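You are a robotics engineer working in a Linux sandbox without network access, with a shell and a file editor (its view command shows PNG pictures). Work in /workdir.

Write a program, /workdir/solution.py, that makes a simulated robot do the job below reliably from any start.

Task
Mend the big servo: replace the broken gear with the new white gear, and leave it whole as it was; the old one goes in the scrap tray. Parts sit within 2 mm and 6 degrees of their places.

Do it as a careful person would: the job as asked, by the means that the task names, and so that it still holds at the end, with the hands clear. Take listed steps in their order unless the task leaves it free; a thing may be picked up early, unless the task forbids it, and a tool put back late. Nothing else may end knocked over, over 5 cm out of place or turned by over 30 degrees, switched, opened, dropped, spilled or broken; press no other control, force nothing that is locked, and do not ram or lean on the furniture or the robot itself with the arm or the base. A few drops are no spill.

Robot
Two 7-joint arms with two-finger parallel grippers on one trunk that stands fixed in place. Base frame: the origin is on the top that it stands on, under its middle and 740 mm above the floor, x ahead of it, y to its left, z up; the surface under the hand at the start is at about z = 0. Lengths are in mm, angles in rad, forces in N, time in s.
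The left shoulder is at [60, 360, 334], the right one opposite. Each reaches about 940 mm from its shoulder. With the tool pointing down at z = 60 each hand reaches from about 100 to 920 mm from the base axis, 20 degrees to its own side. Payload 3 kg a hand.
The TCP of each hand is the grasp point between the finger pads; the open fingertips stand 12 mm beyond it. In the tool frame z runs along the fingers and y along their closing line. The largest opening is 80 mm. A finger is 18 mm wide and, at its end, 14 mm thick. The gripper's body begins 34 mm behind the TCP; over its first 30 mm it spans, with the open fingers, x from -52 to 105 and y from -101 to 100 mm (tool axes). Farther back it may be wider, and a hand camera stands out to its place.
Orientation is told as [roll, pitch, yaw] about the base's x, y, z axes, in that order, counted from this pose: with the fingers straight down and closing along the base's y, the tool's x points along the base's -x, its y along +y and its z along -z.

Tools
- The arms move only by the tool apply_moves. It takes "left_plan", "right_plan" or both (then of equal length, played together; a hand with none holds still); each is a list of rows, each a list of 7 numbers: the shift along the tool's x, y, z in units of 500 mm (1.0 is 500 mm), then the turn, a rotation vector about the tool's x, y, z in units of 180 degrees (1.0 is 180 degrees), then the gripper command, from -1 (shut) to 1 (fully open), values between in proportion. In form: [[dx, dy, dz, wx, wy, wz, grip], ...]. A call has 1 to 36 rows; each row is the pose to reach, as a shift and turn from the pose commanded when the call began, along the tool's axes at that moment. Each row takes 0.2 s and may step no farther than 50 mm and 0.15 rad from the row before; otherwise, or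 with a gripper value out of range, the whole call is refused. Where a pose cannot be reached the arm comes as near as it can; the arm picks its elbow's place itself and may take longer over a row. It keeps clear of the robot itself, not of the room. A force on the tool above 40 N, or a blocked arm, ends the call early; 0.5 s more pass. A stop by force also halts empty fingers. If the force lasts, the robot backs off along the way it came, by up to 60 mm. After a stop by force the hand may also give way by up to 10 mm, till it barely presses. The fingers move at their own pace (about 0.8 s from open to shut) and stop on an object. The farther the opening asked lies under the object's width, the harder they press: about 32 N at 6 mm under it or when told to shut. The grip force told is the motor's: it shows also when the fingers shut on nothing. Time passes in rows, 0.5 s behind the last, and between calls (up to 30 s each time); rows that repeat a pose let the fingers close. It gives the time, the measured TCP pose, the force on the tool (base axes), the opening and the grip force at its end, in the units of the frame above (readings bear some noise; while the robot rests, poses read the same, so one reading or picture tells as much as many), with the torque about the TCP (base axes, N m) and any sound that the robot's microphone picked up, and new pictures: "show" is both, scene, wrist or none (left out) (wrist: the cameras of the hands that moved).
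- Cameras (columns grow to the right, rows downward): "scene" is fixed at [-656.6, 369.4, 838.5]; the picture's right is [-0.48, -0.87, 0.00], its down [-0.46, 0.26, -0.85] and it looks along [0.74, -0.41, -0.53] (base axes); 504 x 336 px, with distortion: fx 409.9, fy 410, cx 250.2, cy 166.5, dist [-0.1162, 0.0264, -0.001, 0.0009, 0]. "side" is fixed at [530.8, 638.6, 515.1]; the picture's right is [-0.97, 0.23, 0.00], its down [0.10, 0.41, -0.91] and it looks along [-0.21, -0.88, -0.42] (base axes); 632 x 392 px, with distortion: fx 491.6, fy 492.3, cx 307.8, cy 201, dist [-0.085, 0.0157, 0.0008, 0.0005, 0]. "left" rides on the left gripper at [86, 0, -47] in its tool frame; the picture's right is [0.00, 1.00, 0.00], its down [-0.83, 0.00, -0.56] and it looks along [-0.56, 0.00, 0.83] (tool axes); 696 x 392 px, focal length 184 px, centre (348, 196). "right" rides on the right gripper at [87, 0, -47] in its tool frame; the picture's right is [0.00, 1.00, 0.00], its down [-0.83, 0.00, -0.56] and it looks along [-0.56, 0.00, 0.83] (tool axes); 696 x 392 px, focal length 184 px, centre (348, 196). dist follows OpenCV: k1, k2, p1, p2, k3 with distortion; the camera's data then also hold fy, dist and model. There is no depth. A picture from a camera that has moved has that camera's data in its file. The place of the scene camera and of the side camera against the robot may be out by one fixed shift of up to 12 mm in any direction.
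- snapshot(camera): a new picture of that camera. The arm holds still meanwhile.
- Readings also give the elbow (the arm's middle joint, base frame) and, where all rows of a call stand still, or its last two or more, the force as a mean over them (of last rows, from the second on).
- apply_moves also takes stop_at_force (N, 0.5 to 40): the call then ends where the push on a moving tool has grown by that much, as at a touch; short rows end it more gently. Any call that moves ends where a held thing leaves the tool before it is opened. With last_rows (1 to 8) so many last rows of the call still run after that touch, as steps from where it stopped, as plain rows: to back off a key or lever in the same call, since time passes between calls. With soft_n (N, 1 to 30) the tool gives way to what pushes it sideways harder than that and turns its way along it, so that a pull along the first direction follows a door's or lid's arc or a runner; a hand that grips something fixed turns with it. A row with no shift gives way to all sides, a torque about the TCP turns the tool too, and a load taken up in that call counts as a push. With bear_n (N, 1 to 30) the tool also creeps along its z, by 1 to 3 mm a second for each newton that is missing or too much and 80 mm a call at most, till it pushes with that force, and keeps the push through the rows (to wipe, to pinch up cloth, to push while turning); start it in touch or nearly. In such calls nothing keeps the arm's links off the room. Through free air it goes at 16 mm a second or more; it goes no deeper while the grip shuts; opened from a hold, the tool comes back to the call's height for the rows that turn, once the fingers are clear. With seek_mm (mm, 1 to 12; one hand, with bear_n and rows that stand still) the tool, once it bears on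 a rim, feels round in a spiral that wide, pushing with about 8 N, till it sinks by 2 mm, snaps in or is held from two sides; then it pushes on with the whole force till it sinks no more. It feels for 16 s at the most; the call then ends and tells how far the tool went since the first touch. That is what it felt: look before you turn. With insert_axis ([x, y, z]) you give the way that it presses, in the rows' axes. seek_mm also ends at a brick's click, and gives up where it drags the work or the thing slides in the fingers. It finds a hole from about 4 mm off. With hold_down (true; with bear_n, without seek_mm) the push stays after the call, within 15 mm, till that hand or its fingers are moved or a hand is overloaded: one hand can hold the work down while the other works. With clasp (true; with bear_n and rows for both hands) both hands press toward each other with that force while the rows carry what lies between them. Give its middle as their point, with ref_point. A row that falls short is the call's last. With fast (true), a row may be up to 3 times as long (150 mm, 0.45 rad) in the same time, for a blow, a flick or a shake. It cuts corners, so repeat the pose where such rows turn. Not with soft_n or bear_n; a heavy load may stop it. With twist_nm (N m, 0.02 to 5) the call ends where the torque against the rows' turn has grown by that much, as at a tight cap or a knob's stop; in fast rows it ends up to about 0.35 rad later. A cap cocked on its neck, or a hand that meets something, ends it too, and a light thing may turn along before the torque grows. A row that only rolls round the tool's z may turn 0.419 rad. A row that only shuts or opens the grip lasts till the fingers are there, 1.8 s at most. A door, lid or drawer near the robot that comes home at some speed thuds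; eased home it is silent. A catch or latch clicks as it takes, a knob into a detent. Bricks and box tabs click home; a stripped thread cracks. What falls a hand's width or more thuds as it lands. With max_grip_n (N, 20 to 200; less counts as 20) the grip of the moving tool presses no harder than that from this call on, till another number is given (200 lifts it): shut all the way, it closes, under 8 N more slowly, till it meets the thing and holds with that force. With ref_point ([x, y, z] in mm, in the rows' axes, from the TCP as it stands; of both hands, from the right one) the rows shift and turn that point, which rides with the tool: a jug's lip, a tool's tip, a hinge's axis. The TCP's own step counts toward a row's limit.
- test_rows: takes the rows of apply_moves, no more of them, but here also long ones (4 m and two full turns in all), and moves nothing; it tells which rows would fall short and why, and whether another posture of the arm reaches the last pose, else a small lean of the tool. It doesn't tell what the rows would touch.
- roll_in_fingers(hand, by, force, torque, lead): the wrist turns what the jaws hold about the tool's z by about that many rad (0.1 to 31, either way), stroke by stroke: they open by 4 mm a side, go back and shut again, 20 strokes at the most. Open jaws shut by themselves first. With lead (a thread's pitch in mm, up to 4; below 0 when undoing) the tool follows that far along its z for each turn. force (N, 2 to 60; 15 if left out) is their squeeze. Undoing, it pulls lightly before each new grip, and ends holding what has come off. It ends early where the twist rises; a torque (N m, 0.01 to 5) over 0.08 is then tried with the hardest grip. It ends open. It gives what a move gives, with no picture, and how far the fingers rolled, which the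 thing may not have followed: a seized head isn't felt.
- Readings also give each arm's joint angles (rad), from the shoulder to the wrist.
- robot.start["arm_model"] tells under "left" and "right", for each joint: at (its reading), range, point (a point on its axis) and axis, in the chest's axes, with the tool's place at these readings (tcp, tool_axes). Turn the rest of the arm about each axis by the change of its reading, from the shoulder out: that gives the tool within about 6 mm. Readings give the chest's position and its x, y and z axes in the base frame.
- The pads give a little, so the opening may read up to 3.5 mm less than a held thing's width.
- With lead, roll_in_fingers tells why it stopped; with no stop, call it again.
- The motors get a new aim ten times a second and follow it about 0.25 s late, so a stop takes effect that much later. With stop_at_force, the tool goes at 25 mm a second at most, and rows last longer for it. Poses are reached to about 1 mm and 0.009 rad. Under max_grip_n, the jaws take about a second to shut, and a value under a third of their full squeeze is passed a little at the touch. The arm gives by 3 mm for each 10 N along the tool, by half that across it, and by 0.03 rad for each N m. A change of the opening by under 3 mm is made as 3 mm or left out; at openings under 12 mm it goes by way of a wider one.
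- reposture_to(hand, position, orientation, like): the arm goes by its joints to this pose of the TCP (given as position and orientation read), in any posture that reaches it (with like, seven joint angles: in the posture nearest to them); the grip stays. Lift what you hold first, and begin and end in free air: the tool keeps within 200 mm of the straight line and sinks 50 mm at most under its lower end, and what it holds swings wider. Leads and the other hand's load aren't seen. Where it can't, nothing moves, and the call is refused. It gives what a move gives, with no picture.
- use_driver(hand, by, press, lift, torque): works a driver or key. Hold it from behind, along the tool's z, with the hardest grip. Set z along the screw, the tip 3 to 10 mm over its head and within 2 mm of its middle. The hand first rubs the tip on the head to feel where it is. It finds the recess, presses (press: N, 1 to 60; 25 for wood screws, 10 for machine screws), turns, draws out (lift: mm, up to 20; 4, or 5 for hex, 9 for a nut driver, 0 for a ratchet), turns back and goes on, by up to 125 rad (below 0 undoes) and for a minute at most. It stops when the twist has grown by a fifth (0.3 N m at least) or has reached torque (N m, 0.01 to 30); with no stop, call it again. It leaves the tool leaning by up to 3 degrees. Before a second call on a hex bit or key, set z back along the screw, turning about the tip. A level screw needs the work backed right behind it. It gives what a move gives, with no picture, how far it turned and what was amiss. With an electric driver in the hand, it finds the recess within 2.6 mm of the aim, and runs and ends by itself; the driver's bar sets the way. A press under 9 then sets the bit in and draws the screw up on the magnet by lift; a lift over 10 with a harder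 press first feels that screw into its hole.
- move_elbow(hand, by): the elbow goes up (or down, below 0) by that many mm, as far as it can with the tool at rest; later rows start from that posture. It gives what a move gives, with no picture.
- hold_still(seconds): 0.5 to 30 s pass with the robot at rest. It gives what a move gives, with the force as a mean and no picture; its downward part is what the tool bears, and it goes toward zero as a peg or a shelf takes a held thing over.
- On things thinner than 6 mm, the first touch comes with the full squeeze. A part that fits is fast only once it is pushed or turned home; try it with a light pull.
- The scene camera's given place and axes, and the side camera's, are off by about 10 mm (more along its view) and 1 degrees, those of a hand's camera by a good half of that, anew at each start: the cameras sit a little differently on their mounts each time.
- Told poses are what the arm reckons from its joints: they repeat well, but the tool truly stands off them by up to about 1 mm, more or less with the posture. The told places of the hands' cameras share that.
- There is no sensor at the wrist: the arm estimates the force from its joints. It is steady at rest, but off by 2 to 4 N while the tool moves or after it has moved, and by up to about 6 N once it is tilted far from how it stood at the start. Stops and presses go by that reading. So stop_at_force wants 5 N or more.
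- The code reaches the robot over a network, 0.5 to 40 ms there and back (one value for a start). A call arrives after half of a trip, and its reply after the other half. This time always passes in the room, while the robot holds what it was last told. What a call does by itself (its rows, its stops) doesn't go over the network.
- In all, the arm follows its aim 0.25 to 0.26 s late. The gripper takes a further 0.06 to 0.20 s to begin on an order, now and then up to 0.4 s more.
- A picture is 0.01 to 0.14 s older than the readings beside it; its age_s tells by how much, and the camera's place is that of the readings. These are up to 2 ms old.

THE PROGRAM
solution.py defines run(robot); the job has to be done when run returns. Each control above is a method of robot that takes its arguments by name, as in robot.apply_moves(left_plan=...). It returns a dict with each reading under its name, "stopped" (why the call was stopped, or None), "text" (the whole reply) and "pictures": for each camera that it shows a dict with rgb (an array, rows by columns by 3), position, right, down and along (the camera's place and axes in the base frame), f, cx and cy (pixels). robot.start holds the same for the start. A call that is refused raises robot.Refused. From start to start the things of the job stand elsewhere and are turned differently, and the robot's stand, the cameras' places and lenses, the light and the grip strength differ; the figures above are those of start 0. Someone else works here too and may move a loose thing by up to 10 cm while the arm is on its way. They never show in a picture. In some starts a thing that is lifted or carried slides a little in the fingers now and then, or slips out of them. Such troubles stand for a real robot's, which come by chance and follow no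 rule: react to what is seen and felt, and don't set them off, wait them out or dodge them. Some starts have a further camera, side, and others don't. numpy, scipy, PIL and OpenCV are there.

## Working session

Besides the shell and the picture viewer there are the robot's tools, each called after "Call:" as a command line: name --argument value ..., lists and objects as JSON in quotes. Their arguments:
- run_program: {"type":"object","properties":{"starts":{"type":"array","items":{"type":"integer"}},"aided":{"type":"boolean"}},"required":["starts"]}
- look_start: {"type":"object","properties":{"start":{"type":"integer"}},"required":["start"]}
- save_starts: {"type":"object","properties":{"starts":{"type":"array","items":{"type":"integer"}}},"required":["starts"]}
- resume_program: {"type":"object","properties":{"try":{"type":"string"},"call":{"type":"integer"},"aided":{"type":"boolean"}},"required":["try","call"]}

Start 0 reads:
time: 0.0
left_position: [661.2, 27.5, 361.3]
left_orientation: [0.0, 0.0, 0.002]
left_contact_force: [0.0, 0.0, 0.0]
left_torque: [0.0, 0.0, 0.0]
left_gripper_width: 79.9
left_grip_force: 0.1
left_joint angles: [0.524, 0.429, -0.023, 1.4, 0.009, 1.312, 0.501]
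left_elbow: [240.0, 258.0, 586.8]
right_position: [431.9, -382.9, 314.8]
right_orientation: [-0.003, 0.002, 0.002]
right_contact_force: [0.0, 0.0, 0.0]
right_torque: [0.0, 0.0, 0.0]
right_gripper_width: 79.9
right_grip_force: 0.0
right_joint angles: [-0.075, -0.525, 0.014, 2.637, 0.005, 1.031, -0.066]
right_elbow: [-27.0, -352.0, 649.1]
chest position: [0.0, -0.1, 334.0]
chest axes: [[1.0, 0.0, 0.0], [0.0, 1.0, 0.0], [0.0, 0.0, 1.0]]
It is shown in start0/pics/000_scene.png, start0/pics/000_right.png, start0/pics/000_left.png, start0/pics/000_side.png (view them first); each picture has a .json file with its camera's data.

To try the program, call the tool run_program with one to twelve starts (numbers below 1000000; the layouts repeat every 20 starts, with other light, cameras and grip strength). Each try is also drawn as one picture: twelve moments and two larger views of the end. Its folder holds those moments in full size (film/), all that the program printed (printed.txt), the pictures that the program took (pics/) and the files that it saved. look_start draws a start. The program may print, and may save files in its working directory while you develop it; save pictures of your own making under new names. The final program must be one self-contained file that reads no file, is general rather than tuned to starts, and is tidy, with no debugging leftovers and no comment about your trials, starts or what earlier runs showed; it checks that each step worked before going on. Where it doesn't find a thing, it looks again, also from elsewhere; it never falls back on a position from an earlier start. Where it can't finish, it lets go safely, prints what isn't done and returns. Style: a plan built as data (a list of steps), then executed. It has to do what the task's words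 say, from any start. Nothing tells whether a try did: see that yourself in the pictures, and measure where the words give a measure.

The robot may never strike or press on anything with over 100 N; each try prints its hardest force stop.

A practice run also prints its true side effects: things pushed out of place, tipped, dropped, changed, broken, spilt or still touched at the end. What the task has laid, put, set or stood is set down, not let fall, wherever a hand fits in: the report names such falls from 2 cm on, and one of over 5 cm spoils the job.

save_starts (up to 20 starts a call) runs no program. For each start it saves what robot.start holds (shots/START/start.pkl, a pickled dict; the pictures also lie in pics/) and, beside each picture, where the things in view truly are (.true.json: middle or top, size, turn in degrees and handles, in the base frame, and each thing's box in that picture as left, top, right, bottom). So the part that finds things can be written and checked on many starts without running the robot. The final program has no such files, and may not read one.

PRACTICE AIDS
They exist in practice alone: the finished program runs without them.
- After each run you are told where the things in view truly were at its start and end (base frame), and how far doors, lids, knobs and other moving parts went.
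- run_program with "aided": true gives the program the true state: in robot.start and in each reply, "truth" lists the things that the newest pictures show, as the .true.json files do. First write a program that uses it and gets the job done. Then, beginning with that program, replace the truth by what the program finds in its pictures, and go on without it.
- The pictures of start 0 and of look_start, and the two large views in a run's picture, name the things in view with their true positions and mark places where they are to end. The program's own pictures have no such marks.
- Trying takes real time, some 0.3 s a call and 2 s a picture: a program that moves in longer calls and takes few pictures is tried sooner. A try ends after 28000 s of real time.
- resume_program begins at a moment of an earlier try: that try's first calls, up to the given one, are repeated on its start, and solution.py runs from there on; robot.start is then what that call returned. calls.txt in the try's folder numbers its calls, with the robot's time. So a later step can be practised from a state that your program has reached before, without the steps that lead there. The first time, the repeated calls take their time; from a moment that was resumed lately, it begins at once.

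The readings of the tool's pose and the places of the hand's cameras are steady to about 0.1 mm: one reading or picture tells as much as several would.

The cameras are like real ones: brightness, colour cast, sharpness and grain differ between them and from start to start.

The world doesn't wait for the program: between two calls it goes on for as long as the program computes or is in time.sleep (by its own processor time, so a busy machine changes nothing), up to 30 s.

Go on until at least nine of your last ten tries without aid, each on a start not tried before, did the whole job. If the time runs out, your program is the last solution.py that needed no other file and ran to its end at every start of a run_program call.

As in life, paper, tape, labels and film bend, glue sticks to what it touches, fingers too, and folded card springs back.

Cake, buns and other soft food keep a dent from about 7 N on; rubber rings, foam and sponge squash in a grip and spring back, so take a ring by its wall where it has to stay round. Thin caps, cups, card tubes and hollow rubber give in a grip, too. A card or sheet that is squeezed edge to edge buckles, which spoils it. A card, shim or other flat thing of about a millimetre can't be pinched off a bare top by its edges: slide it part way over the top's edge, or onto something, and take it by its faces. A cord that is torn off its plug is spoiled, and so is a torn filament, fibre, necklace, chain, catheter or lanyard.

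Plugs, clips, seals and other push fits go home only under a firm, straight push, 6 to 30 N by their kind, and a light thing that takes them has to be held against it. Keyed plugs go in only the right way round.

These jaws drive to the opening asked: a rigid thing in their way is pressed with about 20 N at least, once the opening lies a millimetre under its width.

```bash
cd /workdir; ls -laR . | head -60; nproc; free -g; python3 -c "import numpy, scipy, cv2, PIL; print(numpy.__version__, scipy.__version__, cv2.__version__, PIL.__version__)"; python3 --version
```

```text
.:
total 16
drwxr-xr-x  4 agent agent 4096 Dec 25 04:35 .
drwxr-xr-x 22 root  root  4096 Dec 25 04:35 ..
drwxr-xr-x  2 agent agent 4096 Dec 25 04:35 pics
drwxr-xr-x  3 agent agent 4096 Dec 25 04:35 start0

./pics:
total 8
drwxr-xr-x 2 agent agent 4096 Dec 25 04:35 .
drwxr-xr-x 4 agent agent 4096 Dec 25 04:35 ..

./start0:
total 12
drwxr-xr-x 3 agent agent 4096 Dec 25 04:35 .
drwxr-xr-x 4 agent agent 4096 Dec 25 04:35 ..
drwxr-xr-x 2 agent agent 4096 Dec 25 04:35 pics

./start0/pics:
total 1204
drwxr-xr-x 2 agent agent   4096 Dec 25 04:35 .
drwxr-xr-x 3 agent agent   4096 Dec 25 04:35 ..
-rw-r--r-- 1 agent agent    191 Jan  1  1970 000_left.json
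-rw-r--r-- 1 agent agent 369875 Jan  1  1970 000_left.png
-rw-r--r-- 1 agent agent    195 Jan  1  1970 000_right.json
-rw-r--r-- 1 agent agent 270039 Jan  1  1970 000_right.png
-rw-r--r-- 1 agent agent    275 Jan  1  1970 000_scene.json
-rw-r--r-- 1 agent agent 236836 Jan  1  1970 000_scene.png
-rw-r--r-- 1 agent agent    271 Jan  1  1970 000_side.json
-rw-r--r-- 1 agent agent 327495 Jan  1  1970 000_side.png
2
               total        used        free      shared  buff/cache   available
Mem:               3           0           3           0           0           3
Swap:              0           0           0
2.3.5 1.16.1 4.12.0 12.3.0
Python 3.13.15
```

View /workdir/start0/pics/000_scene.png

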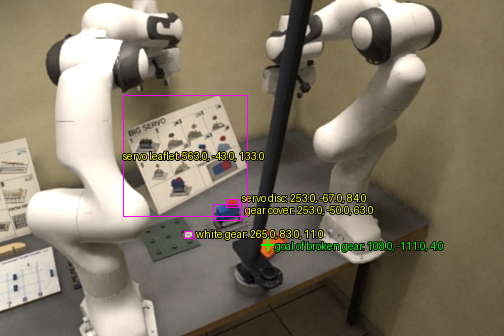

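View /workdir/start0/pics/000_right.png

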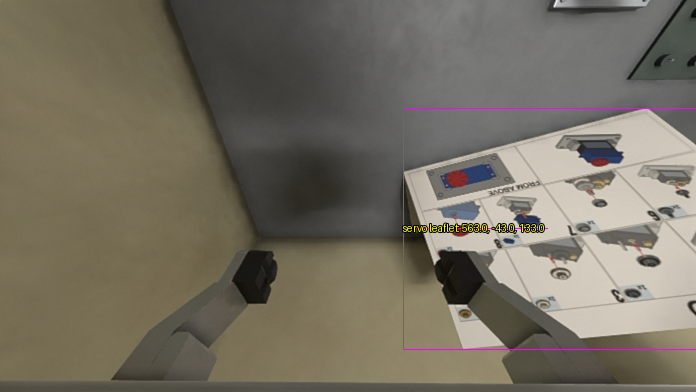

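View /workdir/start0/pics/000_left.png

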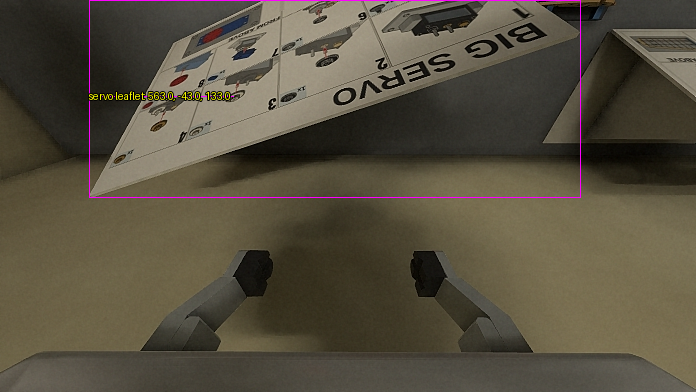

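View /workdir/start0/pics/000_side.png

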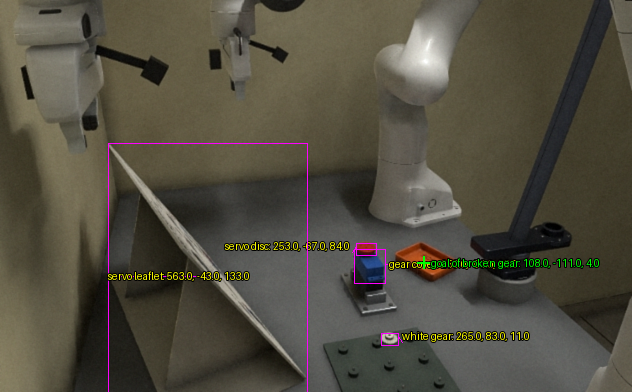

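Call:
save_starts --starts '[0,1,2,3,4,5,6,7,8,9,10,11,12,13,14,15,16,17,18,19]'

```text
shots/0: start.pkl, pics/000_scene.true.json, pics/000_right.true.json, pics/000_left.true.json, pics/000_side.true.json
shots/1: start.pkl, pics/000_scene.true.json, pics/000_right.true.json, pics/000_left.true.json, pics/000_side.true.json
shots/2: start.pkl, pics/000_scene.true.json, pics/000_right.true.json, pics/000_left.true.json, pics/000_side.true.json
shots/3: start.pkl, pics/000_scene.true.json, pics/000_right.true.json, pics/000_left.true.json, pics/000_side.true.json
shots/4: start.pkl, pics/000_scene.true.json, pics/000_right.true.json, pics/000_left.true.json, pics/000_side.true.json
shots/5: start.pkl, pics/000_scene.true.json, pics/000_right.true.json, pics/000_left.true.json, pics/000_side.true.json
shots/6: start.pkl, pics/000_scene.true.json, pics/000_right.true.json, pics/000_left.true.json, pics/000_side.true.json
shots/7: start.pkl, pics/000_scene.true.json, pics/000_right.true.json, pics/000_left.true.json, pics/000_side.true.json
shots/8: start.pkl, pics/000_scene.true.json, pics/000_right.true.json, pics/000_left.true.json, pics/000_side.true.json
shots/9: start.pkl, pics/000_scene.true.json, pics/000_right.true.json, pics/000_left.true.json, pics/000_side.true.json
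shots/10: start.pkl, pics/000_scene.true.json, pics/000_right.true.json, pics/000_left.true.json, pics/000_side.true.json
shots/11: start.pkl, pics/000_scene.true.json, pics/000_right.true.json, pics/000_left.true.json, pics/000_side.true.json
shots/12: start.pkl, pics/000_scene.true.json, pics/000_right.true.json, pics/000_left.true.json, pics/000_side.true.json
shots/13: start.pkl, pics/000_scene.true.json, pics/000_right.true.json, pics/000_left.true.json, pics/000_side.true.json
shots/14: start.pkl, pics/000_scene.true.json, pics/000_right.true.json, pics/000_left.true.json, pics/000_side.true.json
shots/15: start.pkl, pics/000_scene.true.json, pics/000_right.true.json, pics/000_left.true.json, pics/000_side.true.json
shots/16: start.pkl, pics/000_scene.true.json, pics/000_right.true.json, pics/000_left.true.json, pics/000_side.true.json
shots/17: start.pkl, pics/000_scene.true.json, pics/000_right.true.json, pics/000_left.true.json, pics/000_side.true.json
shots/18: start.pkl, pics/000_scene.true.json, pics/000_right.true.json, pics/000_left.true.json, pics/000_side.true.json
shots/19: start.pkl, pics/000_scene.true.json, pics/000_right.true.json, pics/000_left.true.json, pics/000_side.true.json
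```

```bash
cd /workdir; cat start0/pics/*.json; ls -R shots | head -40
```

```text
{"position": [575.8, 27.9, 407.4], "right": [-0.0026, 1.0, 0.0012], "down": [0.8282, 0.0015, 0.5606], "along": [0.5606, 0.0024, -0.8282], "f": 183.9, "cx": 348.0, "cy": 196.0, "age_s": 0.041}{"position": [344.5, -382.4, 361.3], "right": [-0.0028, 1.0, -0.0025], "down": [0.8288, 0.0037, 0.5596], "along": [0.5596, -0.0005, -0.8288], "f": 183.9, "cx": 348.0, "cy": 196.0, "age_s": 0.029}{"position": [-656.6, 369.4, 838.5], "right": [-0.4846, -0.8748, 0.0], "down": [-0.4646, 0.2574, -0.8473], "along": [0.7412, -0.4106, -0.5311], "f": 409.9, "cx": 250.2, "cy": 166.5, "fy": 410.0, "dist": [-0.1162, 0.0264, -0.001, 0.0009, 0], "model": "radial", "age_s": 0.092}{"position": [530.8, 638.6, 515.1], "right": [-0.9721, 0.2347, 0.0], "down": [0.0992, 0.4108, -0.9063], "along": [-0.2127, -0.881, -0.4226], "f": 491.6, "cx": 307.8, "cy": 201.0, "fy": 492.3, "dist": [-0.085, 0.0157, 0.0008, 0.0005, 0], "model": "radial", "age_s": 0.041}shots:
0
1
10
11
12
13
14
15
16
17
18
19
2
3
4
5
6
7
8
9

shots/0:
pics
start.pkl

shots/0/pics:
000_left.json
000_left.png
000_left.true.json
000_right.json
000_right.png
000_right.true.json
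000_scene.json
000_scene.png
000_scene.true.json
000_side.json
000_side.png
000_side.true.json
```

```bash
cd /workdir; for f in shots/0/pics/*.true.json; do echo $f; cat $f; echo; done; python3 -c "
import pickle,pprint
d=pickle.load(open('shots/0/start.pkl','rb'))
for k,v in d.items():
    if k=='pictures':
        for c,p in v.items(): print(c,{a:(b.shape if a=='rgb' else b) for a,b in p.items()})
    else: print(k,':',v)
"
```

```text
shots/0/pics/000_left.true.json
{"time_s": 0.0, "things": [{"name": "white gear", "centre": [265.0, 83.0, 11.0], "size": [26.0, 26.0, 10.0], "yaw": -77.0, "tilt": 0, "foot_top_z": [6.0, 16.0]}, {"name": "gear cover", "centre": [253.0, -50.0, 63.0], "size": [84.0, 32.0, 29.0], "yaw": -90.0, "tilt": 0, "foot_top_z": [48.0, 77.0]}, {"name": "servo disc", "centre": [253.0, -67.0, 84.0], "size": [34.0, 34.0, 10.0], "yaw": -90.0, "tilt": 0, "foot_top_z": [79.0, 89.0]}, {"name": "scrap tray", "top": [108.0, -111.0, 4.0], "size": [88.0, 68.0], "yaw": 113.0}, {"name": "servo leaflet", "centre": [563.0, -43.0, 133.0], "size": [420.0, 193.0, 265.0], "yaw": -73.0, "tilt": 0, "foot_top_z": [0.0, 265.0], "box": [89, 0, 580, 197]}]}
shots/0/pics/000_right.true.json
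{"time_s": 0.0, "things": [{"name": "white gear", "centre": [265.0, 83.0, 11.0], "size": [26.0, 26.0, 10.0], "yaw": -77.0, "tilt": 0, "foot_top_z": [6.0, 16.0]}, {"name": "gear cover", "centre": [253.0, -50.0, 63.0], "size": [84.0, 32.0, 29.0], "yaw": -90.0, "tilt": 0, "foot_top_z": [48.0, 77.0]}, {"name": "servo disc", "centre": [253.0, -67.0, 84.0], "size": [34.0, 34.0, 10.0], "yaw": -90.0, "tilt": 0, "foot_top_z": [79.0, 89.0]}, {"name": "scrap tray", "top": [108.0, -111.0, 4.0], "size": [88.0, 68.0], "yaw": 113.0}, {"name": "servo leaflet", "centre": [563.0, -43.0, 133.0], "size": [420.0, 193.0, 265.0], "yaw": -73.0, "tilt": 0, "foot_top_z": [0.0, 265.0], "box": [403, 108, 696, 349]}]}
shots/0/pics/000_scene.true.json
{"time_s": 0.0, "things": [{"name": "white gear", "centre": [265.0, 83.0, 11.0], "size": [26.0, 26.0, 10.0], "yaw": -77.0, "tilt": 0, "foot_top_z": [6.0, 16.0], "box": [184, 231, 192, 238]}, {"name": "gear cover", "centre": [253.0, -50.0, 63.0], "size": [84.0, 32.0, 29.0], "yaw": -90.0, "tilt": 0, "foot_top_z": [48.0, 77.0], "box": [213, 204, 241, 220]}, {"name": "servo disc", "centre": [253.0, -67.0, 84.0], "size": [34.0, 34.0, 10.0], "yaw": -90.0, "tilt": 0, "foot_top_z": [79.0, 89.0], "box": [226, 199, 238, 207]}, {"name": "scrap tray", "top": [108.0, -111.0, 4.0], "size": [88.0, 68.0], "yaw": 113.0}, {"name": "servo leaflet", "centre": [563.0, -43.0, 133.0], "size": [420.0, 193.0, 265.0], "yaw": -73.0, "tilt": 0, "foot_top_z": [0.0, 265.0], "box": [123, 95, 247, 216]}]}
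shots/0/pics/000_side.true.json
{"time_s": 0.0, "things": [{"name": "white gear", "centre": [265.0, 83.0, 11.0], "size": [26.0, 26.0, 10.0], "yaw": -77.0, "tilt": 0, "foot_top_z": [6.0, 16.0], "box": [381, 333, 398, 345]}, {"name": "gear cover", "centre": [253.0, -50.0, 63.0], "size": [84.0, 32.0, 29.0], "yaw": -90.0, "tilt": 0, "foot_top_z": [48.0, 77.0], "box": [354, 249, 385, 283]}, {"name": "servo disc", "centre": [253.0, -67.0, 84.0], "size": [34.0, 34.0, 10.0], "yaw": -90.0, "tilt": 0, "foot_top_z": [79.0, 89.0], "box": [356, 243, 376, 255]}, {"name": "scrap tray", "top": [108.0, -111.0, 4.0], "size": [88.0, 68.0], "yaw": 113.0}, {"name": "servo leaflet", "centre": [563.0, -43.0, 133.0], "size": [420.0, 193.0, 265.0], "yaw": -73.0, "tilt": 0, "foot_top_z": [0.0, 265.0], "box": [108, 143, 307, 409]}]}
stopped : None
text : time: 0.0
left_position: [661.2, 27.5, 361.3]
left_orientation: [0.0, 0.0, 0.002]
left_contact_force: [0.0, 0.0, 0.0]
left_torque: [0.0, 0.0, 0.0]
left_gripper_width: 79.9
left_grip_force: 0.1
left_joint angles: [0.524, 0.429, -0.023, 1.4, 0.009, 1.312, 0.501]
left_elbow: [240.0, 258.0, 586.8]
right_position: [431.9, -382.9, 314.8]
right_orientation: [-0.003, 0.002, 0.002]
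right_contact_force: [0.0, 0.0, 0.0]
right_torque: [0.0, 0.0, 0.0]
right_gripper_width: 79.9
right_grip_force: 0.0
right_joint angles: [-0.075, -0.525, 0.014, 2.637, 0.005, 1.031, -0.066]
right_elbow: [-27.0, -352.0, 649.1]
chest position: [0.0, -0.1, 334.0]
chest axes: [[1.0, 0.0, 0.0], [0.0, 1.0, 0.0], [0.0, 0.0, 1.0]]
time : 0.0
left_position : [661.2, 27.5, 361.3]
left_orientation : [0.0, 0.0, 0.002]
left_contact_force : [0.0, 0.0, 0.0]
left_torque : [0.0, 0.0, 0.0]
left_gripper_width : 79.9
left_grip_force : 0.1
left_joint angles : [0.524, 0.429, -0.023, 1.4, 0.009, 1.312, 0.501]
left_elbow : [240.0, 258.0, 586.8]
right_position : [431.9, -382.9, 314.8]
right_orientation : [-0.003, 0.002, 0.002]
right_contact_force : [0.0, 0.0, 0.0]
right_torque : [0.0, 0.0, 0.0]
right_gripper_width : 79.9
right_grip_force : 0.0
right_joint angles : [-0.075, -0.525, 0.014, 2.637, 0.005, 1.031, -0.066]
right_elbow : [-27.0, -352.0, 649.1]
chest position : [0.0, -0.1, 334.0]
chest axes : [[1.0, 0.0, 0.0], [0.0, 1.0, 0.0], [0.0, 0.0, 1.0]]
scene {'position': array([-656.6,  369.4,  838.5]), 'right': array([-0.4846, -0.8748,  0.    ]), 'down': array([-0.4646,  0.2574, -0.8473]), 'along': array([ 0.7412, -0.4106, -0.5311]), 'f': 409.9, 'cx': 250.2, 'cy': 166.5, 'fy': 410.0, 'dist': array([-0.1162,  0.0264, -0.001 ,  0.0009,  0.    ]), 'model': 'radial', 'age_s': 0.092, 'rgb': (336, 504, 3)}
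right {'position': array([ 344.5, -382.4,  361.3]), 'right': array([-0.0028,  1.    , -0.0025]), 'down': array([0.8288, 0.0037, 0.5596]), 'along': array([ 5.596e-01, -5.000e-04, -8.288e-01]), 'f': 183.9, 'cx': 348.0, 'cy': 196.0, 'age_s': 0.029, 'rgb': (392, 696, 3)}
left {'position': array([575.8,  27.9, 407.4]), 'right': array([-0.0026,  1.    ,  0.0012]), 'down': array([0.8282, 0.0015, 0.5606]), 'along': array([ 0.5606,  0.0024, -0.8282]), 'f': 183.9, 'cx': 348.0, 'cy': 196.0, 'age_s': 0.041, 'rgb': (392, 696, 3)}
side {'position': array([530.8, 638.6, 515.1]), 'right': array([-0.9721,  0.2347,  0.    ]), 'down': array([ 0.0992,  0.4108, -0.9063]), 'along': array([-0.2127, -0.881 , -0.4226]), 'f': 491.6, 'cx': 307.8, 'cy': 201.0, 'fy': 492.3, 'dist': array([-0.085 ,  0.0157,  0.0008,  0.0005,  0.    ]), 'model': 'radial', 'age_s': 0.041, 'rgb': (392, 632, 3)}
arm_model : {'left': {'at': [0.52273, 0.43005, -0.02251, 1.39958, 0.0089, 1.31249, 0.50143], 'range': [[-2.86234, 2.86234], [-1.72788, 1.72788], [-2.86234, 2.86234], [0.10472, 3.03687], [-2.86234, 2.86234], [-0.57596, 3.12414], [-3.64774, 2.07694]], 'point': [[60.0, 360.0, 0.0], [60.0, 360.0, 0.0], [174.2, 294.2, 287.3], [240.0, 258.4, 252.9], [584.0, 69.6, 234.4], [584.0, 69.6, 234.4], [661.2, 27.5, 127.3]], 'axis': [[0.0, 0.0, -1.0], [0.4993, 0.8665, 0.0], [-0.3613, 0.2082, -0.9089], [0.4815, 0.8764, 0.0094], [-0.8484, 0.4634, 0.2558], [0.4795, 0.8776, 0.0007], [0.0001, -0.0008, 1.0]], 'slides': [False, False, False, False, False, False, False], 'tcp': [661.2, 27.6, 27.3], 'tool_axes': [[-1.0, -0.0014, 0.0001], [-0.0014, 1.0, 0.0008], [-0.0001, 0.0008, -1.0]]}, 'right': {'at': [-0.07505, -0.52517, 0.01449, 2.63667, 0.00489, 1.03132, -0.06667], 'range': [[-2.86234, 2.86234], [-1.72788, 1.72788], [-2.86234, 2.86234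], [0.10472, 3.03687], [-2.86234, 2.86234], [-0.57596, 3.12414], [-3.64774, 2.07694]], 'point': [[60.0, -360.0, 0.0], [60.0, -360.0, 0.0], [-98.0, -348.1, 273.5], [-26.7, -352.3, 314.8], [344.2, -376.4, 187.9], [344.2, -376.4, 187.9], [431.9, -382.5, 80.8]], 'axis': [[0.0, 0.0, 1.0], [0.075, 0.9972, 0.0], [-0.4999, 0.0376, 0.8653], [0.0625, 0.998, -0.0072], [0.8554, -0.0573, -0.5148], [0.065, 0.9979, -0.0031], [-0.0014, -0.003, -1.0]], 'slides': [False, False, False, False, False, False, False], 'tcp': [431.7, -382.8, -19.2], 'tool_axes': [[-1.0, -0.0015, 0.0014], [-0.0015, 1.0, -0.003], [-0.0014, -0.003, -1.0]]}}
```

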